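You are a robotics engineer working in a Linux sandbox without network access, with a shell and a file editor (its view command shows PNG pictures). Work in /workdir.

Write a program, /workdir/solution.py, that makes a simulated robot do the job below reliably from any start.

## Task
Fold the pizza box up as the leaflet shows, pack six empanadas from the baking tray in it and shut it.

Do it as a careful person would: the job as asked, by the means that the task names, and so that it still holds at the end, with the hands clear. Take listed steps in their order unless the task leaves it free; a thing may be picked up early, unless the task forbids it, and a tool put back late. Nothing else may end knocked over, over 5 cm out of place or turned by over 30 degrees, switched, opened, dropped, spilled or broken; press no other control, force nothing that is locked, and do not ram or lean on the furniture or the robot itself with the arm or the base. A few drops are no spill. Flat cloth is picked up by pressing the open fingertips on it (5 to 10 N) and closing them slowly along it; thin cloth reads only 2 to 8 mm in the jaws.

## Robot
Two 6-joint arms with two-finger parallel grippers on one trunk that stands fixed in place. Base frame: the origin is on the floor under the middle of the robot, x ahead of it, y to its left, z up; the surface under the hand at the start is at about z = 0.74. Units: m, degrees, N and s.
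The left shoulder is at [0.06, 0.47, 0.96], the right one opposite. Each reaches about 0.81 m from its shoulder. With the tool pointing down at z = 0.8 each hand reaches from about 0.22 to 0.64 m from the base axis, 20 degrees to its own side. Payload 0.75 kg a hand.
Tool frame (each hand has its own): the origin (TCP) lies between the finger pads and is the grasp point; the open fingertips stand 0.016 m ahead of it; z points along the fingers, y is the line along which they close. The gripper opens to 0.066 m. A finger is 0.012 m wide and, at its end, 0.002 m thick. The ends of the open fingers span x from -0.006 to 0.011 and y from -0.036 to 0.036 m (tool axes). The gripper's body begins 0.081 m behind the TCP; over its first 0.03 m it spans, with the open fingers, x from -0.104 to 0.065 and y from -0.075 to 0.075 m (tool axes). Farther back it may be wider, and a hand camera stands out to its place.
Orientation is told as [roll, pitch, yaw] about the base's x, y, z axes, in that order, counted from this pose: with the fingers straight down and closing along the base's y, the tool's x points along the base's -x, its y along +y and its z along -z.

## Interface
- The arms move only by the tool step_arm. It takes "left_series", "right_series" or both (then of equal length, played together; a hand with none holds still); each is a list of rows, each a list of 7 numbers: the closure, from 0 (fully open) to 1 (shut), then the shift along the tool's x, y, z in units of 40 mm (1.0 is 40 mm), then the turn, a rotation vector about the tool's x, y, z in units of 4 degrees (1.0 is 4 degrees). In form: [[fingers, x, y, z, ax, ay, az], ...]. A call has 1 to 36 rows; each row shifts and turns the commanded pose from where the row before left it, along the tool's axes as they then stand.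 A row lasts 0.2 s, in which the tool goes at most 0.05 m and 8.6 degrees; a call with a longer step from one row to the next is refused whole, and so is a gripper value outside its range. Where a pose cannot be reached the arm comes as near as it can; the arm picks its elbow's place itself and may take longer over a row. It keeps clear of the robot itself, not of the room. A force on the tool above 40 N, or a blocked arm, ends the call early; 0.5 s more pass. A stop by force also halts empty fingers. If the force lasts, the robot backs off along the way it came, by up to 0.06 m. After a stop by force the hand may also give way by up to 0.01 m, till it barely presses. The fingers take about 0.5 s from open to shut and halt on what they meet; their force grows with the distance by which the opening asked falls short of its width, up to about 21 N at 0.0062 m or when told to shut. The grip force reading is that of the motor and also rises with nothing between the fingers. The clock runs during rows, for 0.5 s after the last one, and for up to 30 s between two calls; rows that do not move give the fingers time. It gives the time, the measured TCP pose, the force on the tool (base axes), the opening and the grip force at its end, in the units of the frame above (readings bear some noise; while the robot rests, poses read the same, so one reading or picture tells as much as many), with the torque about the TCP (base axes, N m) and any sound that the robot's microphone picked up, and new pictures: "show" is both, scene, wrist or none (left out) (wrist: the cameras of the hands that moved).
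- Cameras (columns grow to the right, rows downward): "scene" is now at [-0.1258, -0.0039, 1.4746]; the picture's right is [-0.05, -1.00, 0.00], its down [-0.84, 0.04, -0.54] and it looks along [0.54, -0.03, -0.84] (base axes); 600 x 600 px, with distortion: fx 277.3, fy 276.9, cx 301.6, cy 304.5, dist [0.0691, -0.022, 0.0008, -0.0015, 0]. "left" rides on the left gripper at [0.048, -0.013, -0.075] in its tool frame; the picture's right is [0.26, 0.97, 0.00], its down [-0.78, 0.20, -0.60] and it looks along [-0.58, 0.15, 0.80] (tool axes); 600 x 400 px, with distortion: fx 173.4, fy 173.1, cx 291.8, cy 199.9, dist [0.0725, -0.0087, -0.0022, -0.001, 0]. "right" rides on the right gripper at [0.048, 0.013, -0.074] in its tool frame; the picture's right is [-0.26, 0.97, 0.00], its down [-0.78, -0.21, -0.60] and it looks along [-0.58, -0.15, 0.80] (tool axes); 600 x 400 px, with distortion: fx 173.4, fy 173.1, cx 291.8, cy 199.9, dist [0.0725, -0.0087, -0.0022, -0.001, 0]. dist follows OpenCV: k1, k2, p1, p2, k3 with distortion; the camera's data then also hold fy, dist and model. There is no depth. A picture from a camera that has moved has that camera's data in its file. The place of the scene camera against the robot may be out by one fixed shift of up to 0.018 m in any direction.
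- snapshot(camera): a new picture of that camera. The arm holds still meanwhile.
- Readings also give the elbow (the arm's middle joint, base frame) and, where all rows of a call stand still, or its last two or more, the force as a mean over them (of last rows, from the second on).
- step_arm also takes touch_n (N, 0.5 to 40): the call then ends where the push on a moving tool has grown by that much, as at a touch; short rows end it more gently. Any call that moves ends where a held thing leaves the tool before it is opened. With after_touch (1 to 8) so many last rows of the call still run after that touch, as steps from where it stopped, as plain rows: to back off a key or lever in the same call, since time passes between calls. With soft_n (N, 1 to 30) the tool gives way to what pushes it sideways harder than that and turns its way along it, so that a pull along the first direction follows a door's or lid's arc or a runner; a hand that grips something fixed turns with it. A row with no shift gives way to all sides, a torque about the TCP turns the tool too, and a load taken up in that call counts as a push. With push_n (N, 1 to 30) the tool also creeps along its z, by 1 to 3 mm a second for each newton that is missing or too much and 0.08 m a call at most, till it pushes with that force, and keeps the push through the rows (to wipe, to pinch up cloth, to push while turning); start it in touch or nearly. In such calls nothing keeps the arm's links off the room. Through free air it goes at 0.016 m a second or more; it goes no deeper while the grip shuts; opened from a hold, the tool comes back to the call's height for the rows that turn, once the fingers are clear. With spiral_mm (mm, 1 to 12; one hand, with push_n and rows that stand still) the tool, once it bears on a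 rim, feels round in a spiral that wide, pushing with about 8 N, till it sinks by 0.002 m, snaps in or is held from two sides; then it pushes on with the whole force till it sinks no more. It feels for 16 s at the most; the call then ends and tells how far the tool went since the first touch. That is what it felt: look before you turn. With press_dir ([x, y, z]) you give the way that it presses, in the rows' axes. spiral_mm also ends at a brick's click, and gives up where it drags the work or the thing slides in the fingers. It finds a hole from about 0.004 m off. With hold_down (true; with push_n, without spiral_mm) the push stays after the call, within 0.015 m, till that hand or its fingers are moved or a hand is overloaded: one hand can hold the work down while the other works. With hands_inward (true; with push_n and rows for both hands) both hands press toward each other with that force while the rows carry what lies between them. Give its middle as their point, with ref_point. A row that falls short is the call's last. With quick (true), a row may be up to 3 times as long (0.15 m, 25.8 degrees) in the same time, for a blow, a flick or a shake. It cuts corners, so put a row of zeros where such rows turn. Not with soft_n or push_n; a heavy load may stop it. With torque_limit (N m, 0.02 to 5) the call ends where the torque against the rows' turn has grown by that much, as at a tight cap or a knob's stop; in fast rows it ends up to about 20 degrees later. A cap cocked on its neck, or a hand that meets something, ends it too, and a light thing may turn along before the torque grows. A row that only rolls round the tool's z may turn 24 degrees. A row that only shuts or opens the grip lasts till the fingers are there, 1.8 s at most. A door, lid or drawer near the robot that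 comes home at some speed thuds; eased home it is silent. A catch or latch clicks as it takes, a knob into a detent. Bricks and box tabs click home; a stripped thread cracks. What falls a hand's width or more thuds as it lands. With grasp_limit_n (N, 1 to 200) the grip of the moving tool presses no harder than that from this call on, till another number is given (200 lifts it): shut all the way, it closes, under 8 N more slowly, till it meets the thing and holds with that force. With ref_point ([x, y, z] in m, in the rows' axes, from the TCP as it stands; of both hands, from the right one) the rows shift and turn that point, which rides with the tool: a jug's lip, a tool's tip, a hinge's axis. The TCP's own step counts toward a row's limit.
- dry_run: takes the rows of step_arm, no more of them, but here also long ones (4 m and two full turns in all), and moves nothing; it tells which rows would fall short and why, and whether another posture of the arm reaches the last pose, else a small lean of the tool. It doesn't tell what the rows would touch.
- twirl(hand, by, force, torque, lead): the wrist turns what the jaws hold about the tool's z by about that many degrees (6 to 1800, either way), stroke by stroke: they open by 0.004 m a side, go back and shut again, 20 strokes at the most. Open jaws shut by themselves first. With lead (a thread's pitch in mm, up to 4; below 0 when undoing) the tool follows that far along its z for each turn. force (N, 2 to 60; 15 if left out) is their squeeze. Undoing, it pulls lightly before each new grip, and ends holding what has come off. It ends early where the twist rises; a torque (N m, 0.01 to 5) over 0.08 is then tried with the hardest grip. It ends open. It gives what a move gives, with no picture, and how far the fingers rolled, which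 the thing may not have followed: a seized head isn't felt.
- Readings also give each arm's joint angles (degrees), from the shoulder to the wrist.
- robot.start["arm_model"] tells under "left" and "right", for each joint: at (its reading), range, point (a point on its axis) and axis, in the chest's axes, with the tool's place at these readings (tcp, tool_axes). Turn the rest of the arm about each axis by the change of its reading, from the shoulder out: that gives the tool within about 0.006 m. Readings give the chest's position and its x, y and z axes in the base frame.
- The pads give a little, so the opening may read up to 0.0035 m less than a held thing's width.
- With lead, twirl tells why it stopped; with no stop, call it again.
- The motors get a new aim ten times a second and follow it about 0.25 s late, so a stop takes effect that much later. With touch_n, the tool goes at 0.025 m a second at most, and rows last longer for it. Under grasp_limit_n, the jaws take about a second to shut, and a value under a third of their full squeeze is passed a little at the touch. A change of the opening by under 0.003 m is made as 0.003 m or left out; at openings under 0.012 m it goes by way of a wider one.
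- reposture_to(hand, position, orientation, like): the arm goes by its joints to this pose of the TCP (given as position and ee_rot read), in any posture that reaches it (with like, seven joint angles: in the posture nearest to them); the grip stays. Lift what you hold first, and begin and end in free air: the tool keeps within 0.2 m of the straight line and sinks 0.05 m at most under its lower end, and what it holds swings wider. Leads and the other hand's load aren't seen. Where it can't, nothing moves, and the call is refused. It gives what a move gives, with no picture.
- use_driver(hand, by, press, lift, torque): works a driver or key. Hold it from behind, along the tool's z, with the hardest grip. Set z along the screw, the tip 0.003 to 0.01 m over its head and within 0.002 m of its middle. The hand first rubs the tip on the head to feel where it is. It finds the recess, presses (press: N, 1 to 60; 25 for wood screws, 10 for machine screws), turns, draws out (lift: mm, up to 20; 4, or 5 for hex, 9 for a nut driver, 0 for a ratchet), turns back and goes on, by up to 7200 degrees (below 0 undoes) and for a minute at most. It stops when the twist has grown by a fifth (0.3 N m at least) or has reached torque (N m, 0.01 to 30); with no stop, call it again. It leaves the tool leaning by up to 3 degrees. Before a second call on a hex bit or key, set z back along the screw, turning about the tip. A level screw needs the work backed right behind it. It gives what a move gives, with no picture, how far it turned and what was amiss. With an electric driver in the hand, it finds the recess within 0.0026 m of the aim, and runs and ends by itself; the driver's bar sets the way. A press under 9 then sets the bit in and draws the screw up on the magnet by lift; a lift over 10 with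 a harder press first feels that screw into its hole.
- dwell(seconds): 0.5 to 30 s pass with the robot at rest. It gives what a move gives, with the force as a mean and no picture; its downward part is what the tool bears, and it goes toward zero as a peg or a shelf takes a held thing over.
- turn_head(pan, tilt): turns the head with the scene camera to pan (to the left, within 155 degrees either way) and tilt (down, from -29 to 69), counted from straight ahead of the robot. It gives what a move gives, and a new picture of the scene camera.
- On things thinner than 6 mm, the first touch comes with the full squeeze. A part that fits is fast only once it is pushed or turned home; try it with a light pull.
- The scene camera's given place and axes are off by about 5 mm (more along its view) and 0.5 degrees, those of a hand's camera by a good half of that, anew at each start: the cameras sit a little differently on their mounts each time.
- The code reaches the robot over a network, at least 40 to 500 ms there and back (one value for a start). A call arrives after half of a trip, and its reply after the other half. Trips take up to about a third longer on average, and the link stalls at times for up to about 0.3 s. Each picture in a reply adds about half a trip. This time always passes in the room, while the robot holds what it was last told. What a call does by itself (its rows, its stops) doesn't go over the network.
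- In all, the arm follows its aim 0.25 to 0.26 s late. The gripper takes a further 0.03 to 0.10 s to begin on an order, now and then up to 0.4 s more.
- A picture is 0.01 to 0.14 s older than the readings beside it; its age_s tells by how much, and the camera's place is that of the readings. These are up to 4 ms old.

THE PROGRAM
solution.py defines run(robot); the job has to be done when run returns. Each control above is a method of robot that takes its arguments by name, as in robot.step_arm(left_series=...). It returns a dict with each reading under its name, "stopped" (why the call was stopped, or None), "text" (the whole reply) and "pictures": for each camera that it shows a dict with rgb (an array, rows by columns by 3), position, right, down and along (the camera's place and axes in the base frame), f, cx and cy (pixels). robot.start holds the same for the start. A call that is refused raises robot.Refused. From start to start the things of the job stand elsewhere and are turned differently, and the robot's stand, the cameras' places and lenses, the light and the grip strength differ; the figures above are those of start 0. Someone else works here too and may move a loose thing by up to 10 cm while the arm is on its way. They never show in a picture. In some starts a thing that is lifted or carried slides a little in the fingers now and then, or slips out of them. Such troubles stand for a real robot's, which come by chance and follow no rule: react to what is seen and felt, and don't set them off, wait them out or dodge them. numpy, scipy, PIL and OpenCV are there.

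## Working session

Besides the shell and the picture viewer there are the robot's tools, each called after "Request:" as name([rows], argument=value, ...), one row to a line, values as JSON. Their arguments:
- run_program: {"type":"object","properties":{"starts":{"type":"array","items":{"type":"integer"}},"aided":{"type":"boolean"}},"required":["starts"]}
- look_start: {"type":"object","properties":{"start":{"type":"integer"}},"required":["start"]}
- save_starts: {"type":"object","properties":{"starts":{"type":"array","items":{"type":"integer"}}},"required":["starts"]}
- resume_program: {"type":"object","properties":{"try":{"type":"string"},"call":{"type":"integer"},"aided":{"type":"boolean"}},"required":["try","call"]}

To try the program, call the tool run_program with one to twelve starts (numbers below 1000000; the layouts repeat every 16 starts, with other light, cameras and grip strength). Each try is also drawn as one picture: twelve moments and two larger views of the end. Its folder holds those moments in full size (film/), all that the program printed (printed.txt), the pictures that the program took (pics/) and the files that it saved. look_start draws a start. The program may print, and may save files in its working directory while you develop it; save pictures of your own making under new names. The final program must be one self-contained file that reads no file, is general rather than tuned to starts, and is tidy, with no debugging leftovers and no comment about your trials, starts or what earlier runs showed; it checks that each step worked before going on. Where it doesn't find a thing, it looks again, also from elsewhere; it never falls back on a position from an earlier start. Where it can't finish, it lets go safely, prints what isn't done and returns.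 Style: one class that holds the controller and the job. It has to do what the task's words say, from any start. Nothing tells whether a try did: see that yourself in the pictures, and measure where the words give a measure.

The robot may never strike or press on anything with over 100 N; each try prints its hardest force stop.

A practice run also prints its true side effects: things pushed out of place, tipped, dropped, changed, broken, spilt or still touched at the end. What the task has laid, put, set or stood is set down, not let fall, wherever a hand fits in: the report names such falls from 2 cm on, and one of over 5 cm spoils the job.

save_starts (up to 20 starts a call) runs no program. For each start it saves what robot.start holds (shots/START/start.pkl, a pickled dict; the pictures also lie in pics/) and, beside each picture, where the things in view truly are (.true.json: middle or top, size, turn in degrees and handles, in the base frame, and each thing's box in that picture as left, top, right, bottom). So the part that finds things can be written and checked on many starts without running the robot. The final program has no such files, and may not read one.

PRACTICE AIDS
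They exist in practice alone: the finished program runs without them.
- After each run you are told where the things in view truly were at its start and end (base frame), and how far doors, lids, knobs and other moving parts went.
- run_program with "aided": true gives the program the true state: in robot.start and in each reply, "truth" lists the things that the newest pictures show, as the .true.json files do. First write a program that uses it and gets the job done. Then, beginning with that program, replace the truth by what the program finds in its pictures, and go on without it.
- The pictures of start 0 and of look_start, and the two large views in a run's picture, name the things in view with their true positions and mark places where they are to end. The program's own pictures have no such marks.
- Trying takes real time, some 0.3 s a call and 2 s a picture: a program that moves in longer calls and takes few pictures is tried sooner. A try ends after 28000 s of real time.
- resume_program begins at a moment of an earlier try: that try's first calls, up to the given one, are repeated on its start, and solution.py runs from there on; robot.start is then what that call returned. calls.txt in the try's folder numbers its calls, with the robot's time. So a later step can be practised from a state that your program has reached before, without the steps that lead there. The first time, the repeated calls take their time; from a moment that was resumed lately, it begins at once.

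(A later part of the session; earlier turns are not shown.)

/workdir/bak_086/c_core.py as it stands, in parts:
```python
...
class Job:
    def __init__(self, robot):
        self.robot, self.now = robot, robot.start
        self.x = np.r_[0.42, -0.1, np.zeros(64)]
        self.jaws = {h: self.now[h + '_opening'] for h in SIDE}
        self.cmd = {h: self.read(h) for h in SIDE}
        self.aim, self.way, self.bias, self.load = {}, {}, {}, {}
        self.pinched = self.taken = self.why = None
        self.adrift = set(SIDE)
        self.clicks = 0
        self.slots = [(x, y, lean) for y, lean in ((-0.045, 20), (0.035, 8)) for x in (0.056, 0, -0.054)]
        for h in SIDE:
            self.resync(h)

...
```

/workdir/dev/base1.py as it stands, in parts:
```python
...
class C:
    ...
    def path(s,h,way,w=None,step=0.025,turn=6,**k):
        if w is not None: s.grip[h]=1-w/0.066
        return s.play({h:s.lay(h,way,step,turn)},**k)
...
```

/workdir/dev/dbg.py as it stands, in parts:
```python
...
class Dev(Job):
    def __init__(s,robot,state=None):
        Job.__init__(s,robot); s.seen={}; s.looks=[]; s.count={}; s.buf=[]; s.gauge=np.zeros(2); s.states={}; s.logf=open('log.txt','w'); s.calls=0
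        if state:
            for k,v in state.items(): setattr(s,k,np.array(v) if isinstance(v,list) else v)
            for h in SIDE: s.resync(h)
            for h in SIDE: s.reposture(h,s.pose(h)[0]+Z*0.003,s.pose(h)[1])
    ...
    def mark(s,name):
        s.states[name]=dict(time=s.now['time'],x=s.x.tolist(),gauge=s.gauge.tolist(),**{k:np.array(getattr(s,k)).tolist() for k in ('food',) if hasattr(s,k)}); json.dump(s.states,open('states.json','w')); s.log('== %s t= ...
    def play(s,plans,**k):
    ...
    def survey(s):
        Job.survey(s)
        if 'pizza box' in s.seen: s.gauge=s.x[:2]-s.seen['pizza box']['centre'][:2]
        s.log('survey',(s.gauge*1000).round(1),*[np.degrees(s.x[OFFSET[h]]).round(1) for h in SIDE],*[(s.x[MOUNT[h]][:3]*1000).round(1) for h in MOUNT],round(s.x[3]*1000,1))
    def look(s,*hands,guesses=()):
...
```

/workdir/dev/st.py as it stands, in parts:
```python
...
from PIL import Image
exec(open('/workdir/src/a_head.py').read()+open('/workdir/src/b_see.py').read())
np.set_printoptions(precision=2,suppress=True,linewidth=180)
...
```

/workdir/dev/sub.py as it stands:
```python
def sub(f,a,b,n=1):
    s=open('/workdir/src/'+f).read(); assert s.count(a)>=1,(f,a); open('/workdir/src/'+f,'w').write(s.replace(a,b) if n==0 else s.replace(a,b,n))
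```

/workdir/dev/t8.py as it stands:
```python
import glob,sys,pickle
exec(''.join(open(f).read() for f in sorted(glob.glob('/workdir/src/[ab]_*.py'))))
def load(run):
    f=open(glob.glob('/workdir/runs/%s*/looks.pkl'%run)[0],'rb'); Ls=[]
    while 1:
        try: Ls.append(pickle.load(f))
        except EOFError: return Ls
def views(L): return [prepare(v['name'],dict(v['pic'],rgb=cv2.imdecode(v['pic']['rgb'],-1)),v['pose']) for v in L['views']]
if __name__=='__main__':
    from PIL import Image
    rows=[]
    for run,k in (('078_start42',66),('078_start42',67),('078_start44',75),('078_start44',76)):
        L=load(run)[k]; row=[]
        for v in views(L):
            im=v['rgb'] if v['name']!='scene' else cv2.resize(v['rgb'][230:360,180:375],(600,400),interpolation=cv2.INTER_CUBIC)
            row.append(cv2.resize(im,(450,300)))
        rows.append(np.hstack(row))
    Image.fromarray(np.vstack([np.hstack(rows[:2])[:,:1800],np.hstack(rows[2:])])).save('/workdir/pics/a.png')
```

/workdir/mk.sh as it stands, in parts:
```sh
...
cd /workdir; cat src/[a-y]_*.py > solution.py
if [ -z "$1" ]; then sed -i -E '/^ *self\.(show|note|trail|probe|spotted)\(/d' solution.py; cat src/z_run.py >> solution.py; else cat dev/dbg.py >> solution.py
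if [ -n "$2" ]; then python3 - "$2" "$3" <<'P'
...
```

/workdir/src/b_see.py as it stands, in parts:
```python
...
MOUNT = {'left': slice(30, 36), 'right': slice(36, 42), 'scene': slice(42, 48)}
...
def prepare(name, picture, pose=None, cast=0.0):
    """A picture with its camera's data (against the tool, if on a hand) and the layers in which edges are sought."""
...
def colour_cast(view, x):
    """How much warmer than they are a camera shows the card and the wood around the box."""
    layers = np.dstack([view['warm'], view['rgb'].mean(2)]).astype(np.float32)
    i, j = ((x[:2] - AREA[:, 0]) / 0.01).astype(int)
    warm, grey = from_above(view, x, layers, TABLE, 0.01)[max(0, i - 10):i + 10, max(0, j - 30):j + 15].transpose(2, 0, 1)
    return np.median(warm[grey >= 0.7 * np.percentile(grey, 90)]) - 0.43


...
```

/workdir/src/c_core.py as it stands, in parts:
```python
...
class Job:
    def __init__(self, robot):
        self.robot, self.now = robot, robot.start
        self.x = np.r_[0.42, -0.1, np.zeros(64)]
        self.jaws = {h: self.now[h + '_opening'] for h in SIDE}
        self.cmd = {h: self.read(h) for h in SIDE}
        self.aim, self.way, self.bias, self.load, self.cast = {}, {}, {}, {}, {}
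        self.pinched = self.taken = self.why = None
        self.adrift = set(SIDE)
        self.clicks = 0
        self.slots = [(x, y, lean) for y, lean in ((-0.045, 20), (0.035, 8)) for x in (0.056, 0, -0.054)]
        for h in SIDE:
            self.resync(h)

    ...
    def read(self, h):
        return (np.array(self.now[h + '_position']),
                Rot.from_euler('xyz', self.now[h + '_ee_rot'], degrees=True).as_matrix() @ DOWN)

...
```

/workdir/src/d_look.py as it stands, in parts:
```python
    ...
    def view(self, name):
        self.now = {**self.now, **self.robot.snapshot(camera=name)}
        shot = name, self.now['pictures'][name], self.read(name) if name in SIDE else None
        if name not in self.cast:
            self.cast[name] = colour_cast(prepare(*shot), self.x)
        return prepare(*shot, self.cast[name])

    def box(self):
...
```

```bash
cd /workdir && python3 - <<'P'
import sys; sys.path.insert(0,'dev')
from sub import sub
sub('d_look.py','''        if name not in self.cast:
            self.cast[name] = colour_cast(prepare(*shot), self.x)
        return prepare(*shot, self.cast[name])
''','''        if len(self.casts[name]) < 5:
            self.casts[name].append(colour_cast(prepare(*shot), self.x))
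        return prepare(*shot, np.median(self.casts[name]))
''')
sub('c_core.py','self.aim, self.way, self.bias, self.load, self.cast = {}, {}, {}, {}, {}','self.aim, self.way, self.bias, self.load = {}, {}, {}, {}\n        self.casts = {name: [] for name in MOUNT}')
sub('b_see.py','- 0.43','- 0.4')
s=open('dev/dbg.py').read()
s=s.replace("gauge=s.gauge.tolist(),**","gauge=s.gauge.tolist(),casts={k:[float(c) for c in v] for k,v in s.casts.items()},**")
s=s.replace("        if state:\n","        if state:\n            s.casts={k:[0.0]*5 for k in MOUNT}\n")
s=s.replace("round(s.x[3]*1000,1))","round(s.x[3]*1000,1),'cast',*['%.2f'%np.median(c) for c in s.casts.values()])")
open('dev/dbg.py','w').write(s)
P
for n in 70 76 80 82 83 87 89 91 93; do echo "--- $n"; sed -n '/== 3/,/== 4/p' runs/086_start$n/log.txt | grep -E 'stand|push|FORCE' | head -7 | cut -c1-200; grep -E 'hold r' runs/086_start$n/log.txt | head -1; done
```

```text
--- 70
    stand l tip (-19 116 69) err (1 1 -0) F (-7 8 3) w65.7/66 g0
    push l tip (-19 109 71) err (1 -2 1) F (3 0 5) w65.7/66 g0 [89 16 3 1,-1] o0,-0/34
    push l tip (-22 103 67) err (-2 -4 -2) F (-2 16 6) w65.0/66 g0 [91 28 8 1,-1] o0,-0/38
    push l tip (-22 98 64) err (-2 -0 -4) F (-5 13 8) w65.7/66 g0 [91 41 9 1,-1] o0,-0/31
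    push l tip (-22 94 59) err (-2 7 -9) F (-8 15 8) w65.3/66 g0 [91 58 9 1,-1] o0,-0/26
    push l tip (-20 85 59) err (-0 7 -7) F (-7 12 7) w65.7/66 g0 [91 67 8 1,-1] o0,-0/23
    hold r tip (-20 -13 4) err (0 0 -0) F (-9 -11 22) w0.0/0 g19
--- 76
    stand l tip (-22 115 69) err (-2 -0 0) F (-5 9 2) w65.3/66 g0
    push l tip (-28 102 74) err (-7 -9 4) F (4 -0 4) w65.7/66 g0 [90 4 20 0,1] o0,0/28
    push l tip (-28 97 72) err (-8 -10 3) F (-2 11 5) w65.3/66 g0 [91 10 27 0,2] o-0,-0/33
    push l tip (-29 94 69) err (-9 -5 1) F (-2 10 8) w65.7/66 g0 [91 14 33 0,2] o-0,-0/29
    push l tip (-28 88 64) err (-8 1 -4) F (-7 13 7) w65.3/66 g0 [91 27 35 0,1] o-0,-0/22
    push l tip (-27 82 60) err (-7 4 -6) F (-6 13 7) w65.3/66 g0 [91 41 35 0,1] o-0,-0/21
    hold r tip (-20 -16 2) err (1 1 -0) F (-1 -1 23) w0.0/0 g24
--- 80
    stand l tip (-19 116 69) err (2 1 -1) F (7 -6 -5) w65.3/66 g0
    push l tip (-20 108 74) err (0 -3 4) F (0 2 3) w65.3/66 g0 [90 10 14 -0,1] o0,-0/24
    push l tip (-22 100 71) err (-2 -7 2) F (-2 12 6) w65.0/66 g0 [91 19 23 -0,1] o0,0/25
    push l tip (-23 96 68) err (-3 -2 -1) F (-3 10 8) w65.5/66 g0 [91 28 26 -0,1] o0,-0/20
    push l tip (-23 91 62) err (-3 4 -6) F (-7 13 7) w65.2/66 g0 [91 44 26 -0,1] o0,-0/19
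    push l tip (-21 83 59) err (-1 5 -6) F (-7 11 6) w65.5/66 g0 [91 54 26 -0,1] o0,-0/19
    hold r tip (-20 -13 5) err (1 0 -0) F (-2 -4 14) w0.0/0 g16
--- 82
    stand l tip (-20 115 68) err (0 0 -1) F (3 0 4) w65.9/66 g0
    push l tip (-27 105 70) err (-6 -7 0) F (2 1 4) w65.4/66 g0 [90 6 20 0,-1] o0,-0/33
    push l tip (-27 100 68) err (-7 -7 -1) F (-5 16 6) w65.3/66 g0 [91 13 28 0,-1] o0,-0/35
    push l tip (-27 96 65) err (-7 -2 -3) F (-6 15 9) w65.8/66 g0 [91 23 31 0,-1] o0,-0/30
    push l tip (-27 92 60) err (-7 5 -9) F (-11 16 9) w65.6/66 g0 [91 42 31 0,-1] o0,-0/22
    push l tip (-24 84 59) err (-4 5 -7) F (-7 13 7) w65.8/66 g0 [91 52 30 0,-1] o0,-0/23
    hold r tip (-21 -13 3) err (0 0 -0) F (-8 -9 19) w0.0/0 g26
--- 83
    stand l tip (-21 115 69) err (-1 0 -0) F (-7 9 3) w65.8/66 g0
    push l tip (-19 107 72) err (1 -4 3) F (1 1 4) w65.8/66 g0 [88 9 16 2,1] o0,-0/36
    push l tip (-21 101 70) err (-0 0 0) F (1 -1 -0) w65.9/66 g0 >>['FORCE'] [74 7 14 5,-25] o4,3/3
    push l tip (-25 94 72) err (-5 -5 3) F (-5 9 3) w65.9/66 g0 [62 6 13 6,-48] o1,0/18
    push l tip (-27 85 71) err (-7 -2 3) F (-7 10 3) w65.9/66 g0 [68 6 13 6,-48] o1,0/16
    push l tip (-23 79 68) err (-3 0 2) F (-7 10 3) w65.9/66 g0 [74 6 13 6,-48] o1,0/12
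    stand l tip (-19 115 69) err (1 0 -0) F (7 -7 -4) w65.5/66 g0
    hold r tip (-17 -15 3) err (0 0 -0) F (-7 -7 22) w0.0/0 g25
--- 87
    stand l tip (-20 114 69) err (-0 -0 -0) F (0 0 4) w65.9/66 g0
    push l tip (-20 108 69) err (-0 -3 -1) F (1 1 4) w65.5/66 g0 [90 15 3 0,-1] o-0,-0/21
    push l tip (-22 102 66) err (-2 -4 -3) F (-3 16 4) w65.0/66 g0 [91 26 8 0,-1] o0,-0/27
    push l tip (-22 98 64) err (-2 0 -5) F (-5 14 9) w65.3/66 g0 [91 37 10 0,-1] o0,-0/23
    push l tip (-22 94 58) err (-2 6 -10) F (-8 18 8) w65.2/66 g0 [91 56 10 0,-1] o0,-0/21
    push l tip (-19 84 57) err (1 6 -9) F (-7 13 6) w65.5/66 g0 [91 67 9 0,-1] o0,-0/16
    seat l tip (1 104 50) err (0 0 0) F (2 -3 1) w50.6/50 g1 >>['heard: click, click'] >>['FORCE']
    hold r tip (-20 -15 4) err (0 0 -0) F (1 -2 14) w0.0/0 g19
--- 89
    stand l tip (-21 116 67) err (-1 1 -2) F (5 -3 -5) w65.8/66 g0
    push l tip (-27 106 71) err (-7 -6 2) F (2 2 3) w65.3/66 g0 [90 6 20 2,0] o0,0/38
    push l tip (-27 100 70) err (-0 0 0) F (4 -5 -1) w65.8/66 g0 >>['FORCE'] [60 2 17 5,-49] o4,2/2
    push l tip (-24 96 73) err (-4 -2 4) F (-7 9 3) w65.8/66 g0 [61 2 16 5,-52] o1,1/21
    push l tip (-25 86 72) err (-5 -1 3) F (-6 10 3) w65.8/66 g0 [67 2 16 5,-52] o1,0/14
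    push l tip (-24 79 70) err (-4 1 4) F (-6 10 3) w65.8/66 g0 [73 2 16 5,-52] o1,1/15
    stand l tip (-20 117 67) err (-0 2 -2) F (0 3 2) w66.0/66 g0
    hold r tip (-18 -14 3) err (0 0 -0) F (-8 -9 24) w0.0/0 g24
--- 91
    stand l tip (-20 116 68) err (-0 1 -1) F (6 -8 -4) w65.8/66 g0
    push l tip (-19 107 75) err (1 -4 5) F (3 -1 2) w65.8/66 g0 [89 8 14 1,0] o0,-0/35
    push l tip (-21 101 71) err (-0 0 0) F (0 3 1) w66.0/66 g0 >>['FORCE'] [90 13 21 1,-1] o4,2/3
    push l tip (-22 94 73) err (-2 -4 5) F (-5 8 4) w65.8/66 g0 [76 6 13 3,-32] o1,-0/22
    push l tip (-25 85 73) err (-5 -2 4) F (-4 10 3) w65.8/66 g0 [84 6 13 3,-32] o1,-0/19
    push l tip (-20 79 70) err (-0 0 3) F (-6 10 3) w65.8/66 g0 [89 6 13 3,-32] o1,-0/13
    hold r tip (-19 -15 3) err (0 0 -0) F (-7 -8 23) w0.0/0 g18
--- 93
    stand l tip (-20 116 68) err (0 1 -1) F (7 -6 -5) w65.7/66 g0
    push l tip (-18 108 74) err (2 -3 5) F (4 -1 3) w65.7/66 g0 [90 4 19 -0,0] o-0,-0/23
    push l tip (-20 101 72) err (0 -5 2) F (-3 14 5) w65.5/66 g0 [91 11 28 -0,0] o-0,-0/26
    push l tip (-20 97 68) err (0 -1 -0) F (-5 11 7) w65.9/66 g0 [91 17 34 -0,0] o-0,-0/22
    push l tip (-20 92 63) err (-0 5 -5) F (-6 13 7) w65.5/66 g0 [91 34 34 -0,0] o-0,-0/21
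    push l tip (-19 84 60) err (1 6 -6) F (-6 12 8) w65.7/66 g0 [91 45 33 -0,0] o-0,-0/16
    hold r tip (-20 -15 4) err (0 0 -0) F (-2 -1 14) w0.0/0 g26
```

```bash
cd /workdir && for n in 70 76 80 82 87 89 93; do echo "--- $n"; sed -n '/== 6/,/== 7/p' runs/086_start$n/log.txt | grep -vE '^ *$' | tail -6 | cut -c1-200; done; grep -n -E 'snapshot' runs/086_start82/calls.txt | awk '$2>1070 && $2<1120' 
```

```text
--- 70
    hold l tip (4 43 3) err (0 0 -0) F (-5 4 20) w0.0/0 g19
L55 t1287 r0.56 (355 -17 -3.2) e(1 -1 -0) top=97[90]
    flap r tip (0 -380 17) err (0 1 -1) F (1 -1 2) w2.3/0 g9
    [? 15 62 -1,1]
L56 t1314 r0.64 (354 -9 -2.8) e(1 2 -1) top=98[90] back=17[0]
== 7 t=1317.1
--- 76
    hold l tip (-1 42 1) err (0 -0 -0) F (3 -5 18) w0.0/0 g26
L54 t1189 r0.61 (360 -17 -2.2) e(0 -4 1) top=83[89] s+=95[90] w-=85[89]
    flap r tip (2 -380 17) err (2 0 -0) F (-2 -1 7) w2.3/0 g11
    [? 13 63 -0,4]
L55 t1216 r0.61 (354 -8 -1.9) e(-1 -1 1) top=83[89] back=15[-0] s+=95[90] w-=85[89]
== 7 t=1218.6
--- 80
    hold l tip (1 39 3) err (0 -0 -0) F (-7 10 21) w0.0/0 g18
L53 t1172 r0.55 (358 -15 -4.3) e(0 2 -0) top=95[90] s+=95[90] be+=97[92]
    flap r tip (-2 -382 15) err (-2 -2 -2) F (-0 -3 0) w2.5/0 g9
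    [? 27 60 -0,-2]
L54 t1197 r0.64 (355 -13 -4.4) e(-1 1 -0) top=95[90] back=21[0] lid=0[7]
== 7 t=1200.2
--- 82
    hold l tip (1 42 3) err (1 -1 -0) F (7 -11 10) w0.0/0 g25
L50 t1089 r0.64 (356 -30 -0.3) e(1 -3 -0) top=96[90] s+=94[90] be+=95[91]
    flap r tip (-2 -379 16) err (-2 2 -2) F (1 1 4) w1.9/0 g33
    [? 68 57 -2,4]
L51 t1115 r0.60 (351 -16 -0.6) e(2 2 -1) top=97[90] back=20[-0] lid=-0[23] flap=64[57]
== 7 t=1117.6
--- 87
    hold l tip (3 42 1) err (0 -0 -1) F (-4 7 22) w0.0/0 g20
L55 t1460 r0.64 (362 -16 -3.5) e(-0 0 -1) top=97[90] s+=95[90]
    flap r tip (2 -380 17) err (2 -1 -1) F (-6 -0 4) w2.3/0 g10
    [? 14 68 0,-0]
L56 t1489 r0.74 (360 -12 -3.1) e(-2 -0 -0) top=98[90] back=15[0]
== 7 t=1492.7
--- 89
    hold l tip (2 40 2) err (1 -1 -0) F (-6 8 23) w0.0/0 g24
L66 t1426 r0.71 (358 -19 -1.1) e(-3 -2 -0) top=98[90] s+=94[90]
    flap r tip (-1 -379 15) err (-1 1 -2) F (2 -0 3) w2.4/0 g11
    [? 14 63 3,2]
L67 t1452 r0.66 (357 -14 -0.6) e(-2 -1 0) top=99[90] back=15[0]
== 7 t=1454.5
--- 93
    hold l tip (3 40 3) err (-0 -0 -1) F (-7 8 21) w0.0/0 g26
L46 t1170 r0.62 (354 -14 -1.2) e(1 0 -0) top=97[90]
    flap r tip (2 -382 16) err (2 -1 -1) F (-5 -3 2) w2.3/0 g11
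    [? 14 62 0,-0]
L47 t1199 r0.70 (351 -11 -0.8) e(-1 -0 0) top=97[90] back=16[0]
== 7 t=1202.8
819:819 1070.6 s snapshot
820:820 1070.8 s snapshot
826:826 1081.9 s snapshot
827:827 1082.2 s snapshot
833:833 1088.8 s snapshot
834:834 1089.1 s snapshot
842:842 1104.6 s snapshot
847:847 1114.8 s snapshot
848:848 1115.0 s snapshot
```

```bash
cd /workdir && python3 - <<'P'
from PIL import Image
W=Image.new('RGB',(1200,800)); d='/workdir/runs/086_start82/pics/'
W.paste(Image.open(d+'842_right.png').rotate(180),(0,0)); W.paste(Image.open(d+'848_right.png').rotate(180),(600,0))
W.paste(Image.open(d+'847_scene.png').crop((200,240,500,440)).resize((600,400),Image.LANCZOS),(0,400))
import glob
d='/workdir/runs/086_start93/'
c=[l.split()[0] for l in open(d+'calls.txt') if 'snapshot' in l and 1190<float(l.split()[1])<1200]; print(c)
W.paste(Image.open(d+'pics/%s_scene.png'%c[-2]).crop((200,240,500,440)).resize((600,400),Image.LANCZOS),(600,400))
W.save('/workdir/pics/a.png')
P
```

```text
Traceback (most recent call last):
  File "<stdin>", line 3, in <module>
FileNotFoundError: [Errno 2] No such file or directory: '/workdir/runs/086_start82/pics/842_right.png'
```

View /workdir/pics/a.png

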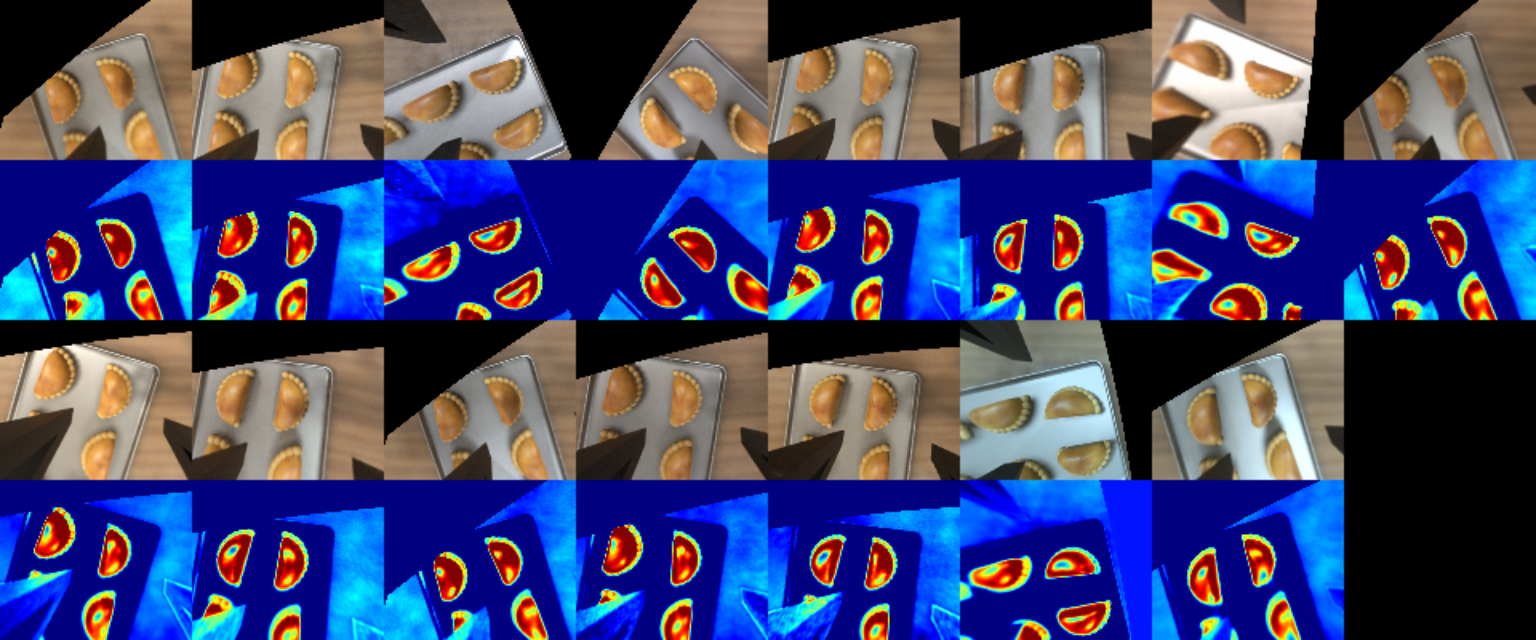

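```bash
cd /workdir && ls runs/086_start82/pics | grep -E '^8[3-5]' | tr '\n' ' '; sed -n 833,850p runs/086_start82/calls.txt | cut -c1-150; ls runs/086_start82/film
```

```text
832_right.json 832_right.png 838_scene.json 838_scene.png 839_right.json 839_right.png 850_right.json 850_right.png 858_scene.json 858_scene.png 859_right.json 859_right.png 833 1088.8 s snapshot
834 1089.1 s snapshot
835 1090.5 s step_arm
836 1091.3 s step_arm
837 1092.2 s step_arm
838 1093.2 s step_arm
839 1094.1 s step_arm
840 1097.0 s step_arm
841 1104.4 s step_arm
842 1104.6 s snapshot
843 1110.5 s step_arm
844 1111.6 s step_arm
845 1112.8 s step_arm
846 1114.6 s step_arm
847 1114.8 s snapshot
848 1115.0 s snapshot
849 1117.6 s step_arm
850 1118.7 s step_arm
00_0s.png
01_346s.png
02_702s.png
03_822s.png
04_1082s.png
05_1172s.png
06_1236s.png
07_1303s.png
08_1463s.png
09_1554s.png
10_1697s.png
11_1781s.png
```

```bash
cd /workdir && python3 - <<'P'
from PIL import Image
import glob
W=Image.new('RGB',(1200,800)); d='/workdir/runs/086_start82/pics/'
W.paste(Image.open(d+'850_right.png').rotate(180),(0,0)); W.paste(Image.open(d+'859_right.png').rotate(180),(600,0))
W.paste(Image.open(d+'858_scene.png').crop((200,240,500,440)).resize((600,400),Image.LANCZOS),(0,400))
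exec(open('/workdir/dev/t8.py').read().split("if __name__")[0])
L=load('086_start93')[47]; v=views(L)[0]
W.paste(Image.fromarray(v['rgb']).crop((200,240,500,440)).resize((600,400),Image.LANCZOS),(600,400))
W.save('/workdir/pics/a.png')
P
```

```text
(no output)
```

View /workdir/pics/a.png

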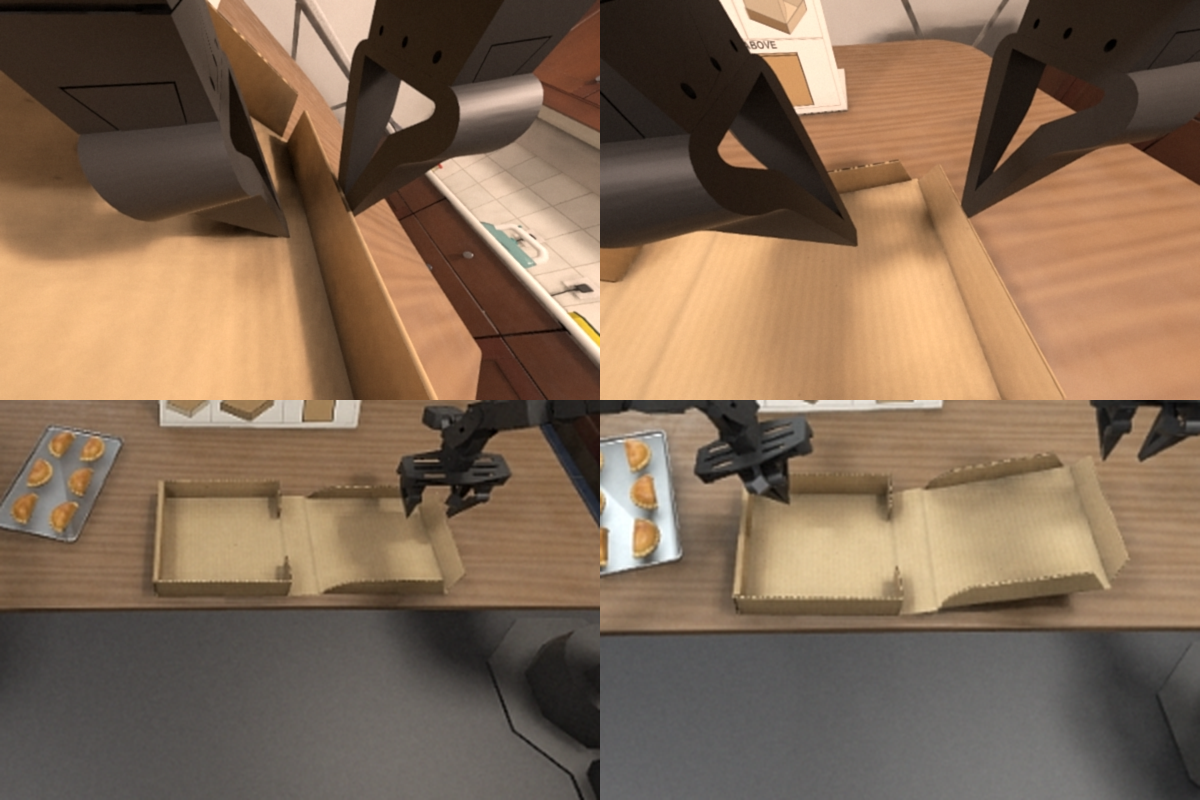

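```bash
cd /workdir && python3 - <<'P'
from PIL import Image,ImageDraw
import glob,json,numpy as np
W=Image.new('RGB',(1800,800)); k=0
for n in (70,76,80,87,89,93):
    d='/workdir/runs/086_start%d/'%n
    fs=sorted(glob.glob(d+'pics/*_right.png'),key=lambda f:int(f.split('/')[-1].split('_')[0]))
    for f in fs[20:]:
        j=json.load(open(f[:-4]+'.json'))
        if j['position'][2]>0.99 and j['position'][1]>-0.33:
            im=Image.open(f).rotate(180); ImageDraw.Draw(im).text((3,3),f[-25:],fill=(255,0,0)); W.paste(im,((k%3)*600,(k//3)*400)); k+=1; break
W.resize((1350,600)).save('/workdir/pics/a.png')
P
```

```text
(no output)
```

View /workdir/pics/a.png

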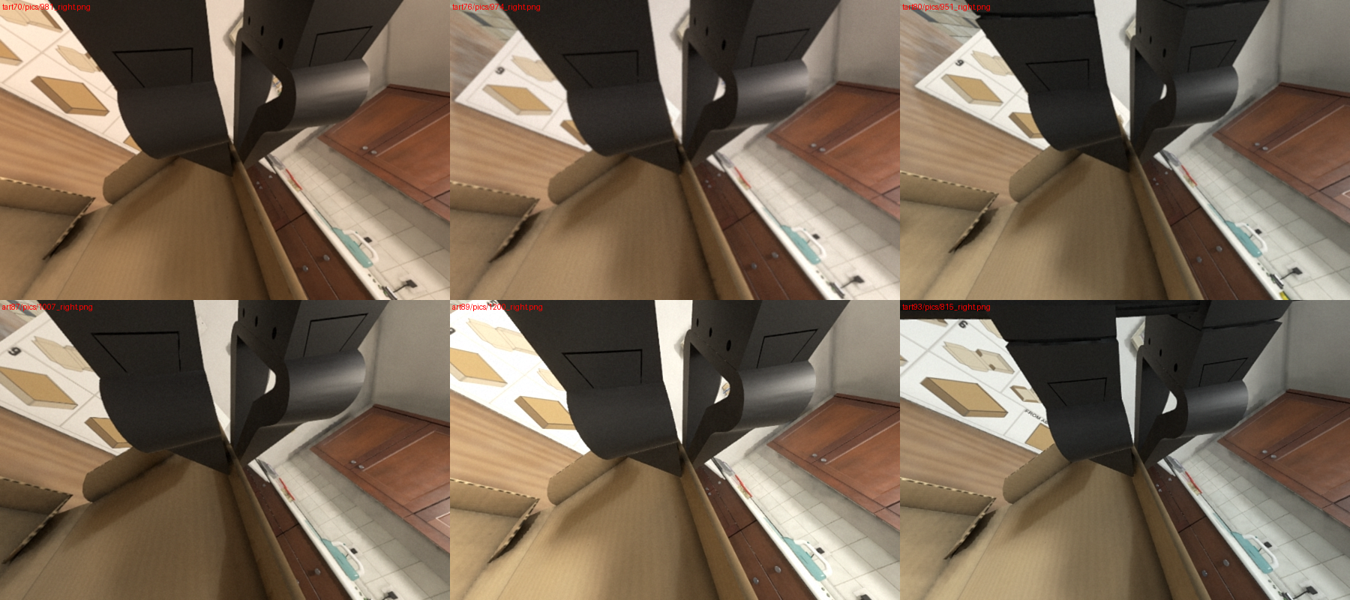

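```bash
cd /workdir && for n in 70 80 87 93 76 82; do echo "--- $n"; sed -n '/== 8/,$p' runs/086_start$n/log.txt | grep -vE '^ *$' | head -9 | cut -c1-420; done; for n in 66 68 69 72 74 78 79; do echo "--- $n"; sed -n '/== 8/,$p' runs/085_start$n/log.txt | grep -vE '^ *$' | tail -n +3| head -2 | cut -c1-420; done
```

```text
--- 70
== 8 t=1527.0
L70 t1532 l0.72 (355 -14 -4.7) e(1 1 -1) top=97[90] s+=94[89] fe-=85[90] w-=89[93]
    swung r tip (0 -26 107) err (0 1 3) F (-5 -7 5) w0.0/0 g17 [? 33 60 94 93 -0,0]
    [91 57 60 94 93 -0,0] 68:w-2 [89 68 84 -0,0] 72:w1 [87 75 94 -0,0] 76:w1 [86 80 96 -0,0] 80:w-1 [87 84 95 -0,0] 82:w0 [87 85 90 -0,0] 84:w1 [87 87 90 -0,0] 86:w0 [87 88 90 -0,0] 87:w0 [87 89 89 -0,1] [88 93 87 -0,1]
L71 t1602 l0.73 (353 -12 -4.6) e(-1 0 -1) top=96[90] back=91[88] lid=91[93] flap=90[87] s+=95[89] fe-=85[90]
== 9 t=1607.9
--- 80
== 8 t=1437.2
L70 t1442 l0.66 (356 -11 -3.9) e(1 2 0) top=96[89] inner=94[90] back=20[14] lid=0[7] w-=89[93]
    swung r tip (-0 -28 105) err (-0 -1 1) F (-6 -6 4) w0.0/0 g19 [? 34 59 93 93 -1,-2]
    [90 59 59 93 93 -1,-2] 68:w-0 [86 71 76 -1,-2] 72:w-0 [86 76 88 -1,-2] 76:w0 [86 80 91 -1,-2] 80:w0 [86 83 90 -1,-2] 82:w0 [87 86 90 -1,-2] 84:w-0 [87 87 90 -1,-2] 86:w0 [87 88 90 -1,-2] 87:w-0 [87 89 89 -1,-2] [88 94 86 -1,-2]
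L71 t1508 l0.74 (356 -13 -4.0) e(1 0 0) top=95[89] back=92[88] lid=90[94] flap=90[86] fe-=85[90] be+=95[89] w-=89[93]
== 9 t=1513.1
--- 87
== 8 t=1783.1
L73 t1789 l0.69 (365 -12 -4.1) e(-2 0 -0) top=97[90] flap=59[64] s+=95[90] fe-=84[90]
    swung r tip (1 -27 106) err (1 0 1) F (-6 -7 5) w0.0/0 g20 [? 32 63 97 94 2,1]
    [91 57 63 97 94 2,1] 68:w-0 [86 71 80 2,1] 72:w-0 [86 76 88 2,-3] 76:w-0 [86 79 90 2,-3] 80:w0 [86 83 88 2,-3] >>['slip'] 82:w-0 [87 85 90 2,-4] 84:w-1 [87 84 90 3,-4] 86:w0 [87 85 90 3,-4] 87:w-0 [87 86 90 3,-4] [87 90 89 3,-4]
L74 t1870 l0.75 (365 -16 -4.3) e(-3 -0 -0) top=97[90] back=91[87] lid=87[90] flap=89[89] s+=94[90] fe-=84[90]
== 9 t=1876.1
--- 93
== 8 t=1440.2
L61 t1446 l0.63 (361 -12 -2.0) e(-1 1 0) top=97[90] s+=94[89] w+=103[97]
    swung r tip (1 -25 106) err (1 2 1) F (-6 -7 4) w0.0/0 g26 [? 33 60 97 94 1,1]
    [91 58 60 97 94 1,1] 68:w0 [88 69 82 1,1] 72:w2 [86 76 91 1,1] 76:w-1 [86 80 98 1,-0] 80:w-0 [87 83 97 1,-0] 82:w0 [87 86 91 1,-0] 84:w1 [87 87 90 1,-0] 86:w1 [87 88 90 1,-0] 87:w0 [87 89 89 1,1] [88 94 86 1,1]
L62 t1522 l0.77 (361 -10 -2.1) e(-0 1 -0) top=97[90] back=89[88] lid=93[94] flap=90[86] s+=94[90] w+=103[96]
== 9 t=1528.3
--- 76
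== 8 t=1421.7
L69 t1426 l0.70 (359 -5 -3.1) e(-4 0 1) s+=94[89]
    swung r tip (3 -26 108) err (3 1 3) F (-4 -7 5) w0.0/0 g26 [? 31 59 96 89 4,6]
    [90 55 59 96 89 4,6] >>['slip'] >>['slip'] 68:w-2 [86 72 32 3,-17] 72:w-1 [85 74 49 3,-24] 76:w1 [86 77 51 4,-26] 80:w1 [86 80 51 4,-26] 82:w-1 [86 82 51 4,-28] 84:w2 [87 83 51 3,-30] 86:w-0 [88 84 51 3,-32] 87:w1 [87 83 52 3,-39] [87 85 56 3,-40]
L70 t1490 l0.60 (358 -44 -3.5) e(-4 2 1) back=61[16] lid=44[-2] flap=60[58] s+=94[89]
L71 t1500 l0.59 (359 -45 -3.6) e(-4 0 0) back=61[16] lid=44[54]
    swung r tip (8 -26 184) err (0 -0 -0) F (0 -1 -3) w0.0/0 g1 [? 62 58 101 88 5,3] >>['FORCE']
    [? 60 58 101 85 10,8] >>['FORCE'] 68:w0 [? 102 94 36,9] 72:w0 [? 102 92 36,9] 76:w1 [? 102 91 36,9] 80:w1 [? 102 90 36,9] 82:w2 [? 102 90 36,9] 84:w1 [? 102 89 36,9] 86:w-0 [? 102 89 36,9] 87:w-0 [? 102 89 36,9] [? 102 88 36,9]
L72 t1557 l0.13* (371 -34 -9.3) e(-28 5 1) back=35[16] lid=24[54] flap=63[65]
--- 82
== 8 t=1316.7
L65 t1322 l0.71 (348 -15 -0.9) e(-2 1 0) top=96[90] back=19[2] lid=-0[22] w+=101[96] w-=87[92]
    swung r tip (1 -34 82) err (1 -7 -23) F (-5 -6 4) w0.0/0 g26 [2 ? ? ? ? 2,2]
    [2 ? ? ? ? 2,2] 68:w-1 [-0 22 ? 3,11] 72:w-0 [-0 22 ? 3,12] 76:w-0 [-0 22 ? 3,12] 80:w-0 [-0 22 ? 3,12] 82:w1 [-0 22 ? 3,12] 84:w0 [-0 22 ? 3,12] 86:w0 [-0 22 ? 3,12] 87:w-1 [-0 22 ? 3,13] [-0 22 ? 3,13]
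L66 t1388 l0.68 (350 -11 -0.3) e(0 1 -0) top=96[90] back=14[2] lid=1[22] flap=64[64] w+=101[96] w-=88[92]
L67 t1397 l0.73 (349 -10 -0.4) e(-0 1 -0) top=96[90] back=15[2] lid=1[22] w+=101[96] w-=87[92]
    swung r tip (0 -33 79) err (0 -6 -25) F (-5 -5 3) w0.0/0 g26 [2 ? ? ? ? 1,1]
    [2 ? ? ? ? 1,1] 68:w0 [-0 21 ? 2,14] 72:w0 [-0 21 ? 2,14] 76:w0 [-0 21 ? 2,14] 80:w0 [-0 21 ? 2,15] 82:w1 [-0 21 ? 2,15] 84:w1 [-0 21 ? 2,15] 86:w-0 [-0 21 ? 2,15] 87:w-0 [-0 21 ? 2,15] [-0 21 ? 2,15]
L68 t1463 l0.71 (350 -10 0.2) e(-1 1 0) top=96[90] back=13[2] lid=2[22] flap=64[63] w+=101[96] w-=87[92]
--- 66
    swung r tip (-0 -26 106) err (-0 0 2) F (-6 -6 5) w0.0/0 g26 [? 33 60 94 92 2,0]
    [90 57 60 94 92 2,0] 68:w0 [90 67 83 2,0] 72:w2 [86 74 91 2,0] 76:w-1 [86 79 96 2,0] 80:w-0 [86 83 94 2,0] 82:w0 [87 85 90 2,0] 84:w0 [87 87 90 2,0] 86:w0 [87 88 90 2,0] 87:w0 [87 89 89 2,1] [88 93 86 2,1]
--- 68
    swung r tip (3 -28 104) err (2 -2 -0) F (-6 -7 4) w0.0/0 g25 [? 33 60 95 95 1,-1]
    [90 58 60 95 95 1,-1] 68:w-0 [86 71 78 1,-1] 72:w1 [86 76 89 1,-1] 76:w-2 [86 80 94 1,-1] 80:w-1 [87 84 92 1,-1] 82:w-0 [87 85 90 1,-1] 84:w-1 [87 87 90 1,-1] 86:w0 [87 89 90 1,-1] 87:w-0 [87 89 89 1,-1] [88 94 86 1,-1]
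--- 69
    swung r tip (1 -27 106) err (1 -0 2) F (-6 -6 4) w0.0/0 g23 [? 33 62 96 95 1,0]
    [90 57 62 96 95 1,0] 68:w-0 [85 72 78 1,0] 72:w-0 [86 76 90 1,-2] 76:w0 [86 80 92 1,-2] 80:w0 [87 84 90 1,-2] 82:w0 [87 85 90 1,-2] 84:w0 [87 87 90 1,-3] 86:w-0 [87 88 90 1,-2] 87:w-0 [87 89 89 1,-2] [88 93 87 1,-2]
--- 72
    swung r tip (1 -27 107) err (1 -0 2) F (-6 -7 5) w0.0/0 g26 [? 33 60 95 94 1,0]
    [90 57 60 95 94 1,0] 68:w-0 [85 72 78 2,-1] 72:w-0 [86 76 89 2,-1] 76:w0 [86 80 92 2,-1] 80:w0 [87 83 90 2,-2] 82:w-0 [87 85 90 2,-2] 84:w-0 [87 87 90 2,-2] 86:w1 [87 89 90 2,-2] 87:w-0 [87 89 89 2,-1] [88 94 86 2,-1]
--- 74
    swung r tip (1 -26 107) err (1 1 2) F (-6 -7 4) w0.0/0 g23 [? 33 61 95 89 1,-1]
    [90 57 61 95 89 1,-1] 68:w0 [88 68 82 1,-2] 72:w1 [87 73 92 1,-2] 76:w0 [87 79 95 1,-1] 80:w1 [87 83 91 1,-1] 82:w1 [87 85 90 -0,-1] 84:w-0 [87 86 90 -0,-1] 86:w0 [87 88 90 -0,-1] 87:w-0 [87 89 89 -0,0] [88 93 86 -0,0]
--- 78
    swung r tip (0 -26 106) err (1 1 2) F (-6 -7 4) w0.0/0 g22 [? 33 62 91 94 1,1]
    [90 58 61 91 94 1,1] 68:w-0 [86 71 78 1,-0] 72:w1 [86 76 89 1,-0] 76:w1 [86 80 93 1,-0] 80:w0 [87 84 91 1,-0] 82:w-1 [87 85 91 1,-0] 84:w1 [87 87 90 0,-0] 86:w0 [87 88 90 0,-0] 87:w0 [87 89 89 0,1] [88 93 86 0,1]
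--- 79
    swung r tip (2 -27 105) err (2 -1 0) F (-5 -8 4) w0.0/0 g25 [? 34 60 96 87 -0,-1]
    [90 59 60 96 87 -0,-1] 68:w0 [85 72 75 -0,-1] 72:w-0 [86 76 86 -0,-3] 76:w1 [86 80 89 -0,-3] 80:w-1 [86 83 89 -0,-3] 82:w0 [86 83 89 -0,-3] 84:w-1 [87 86 90 -0,-4] 86:w-0 [87 88 90 -0,-3] 87:w0 [87 89 89 -0,-3] [88 93 86 -0,-3]
```

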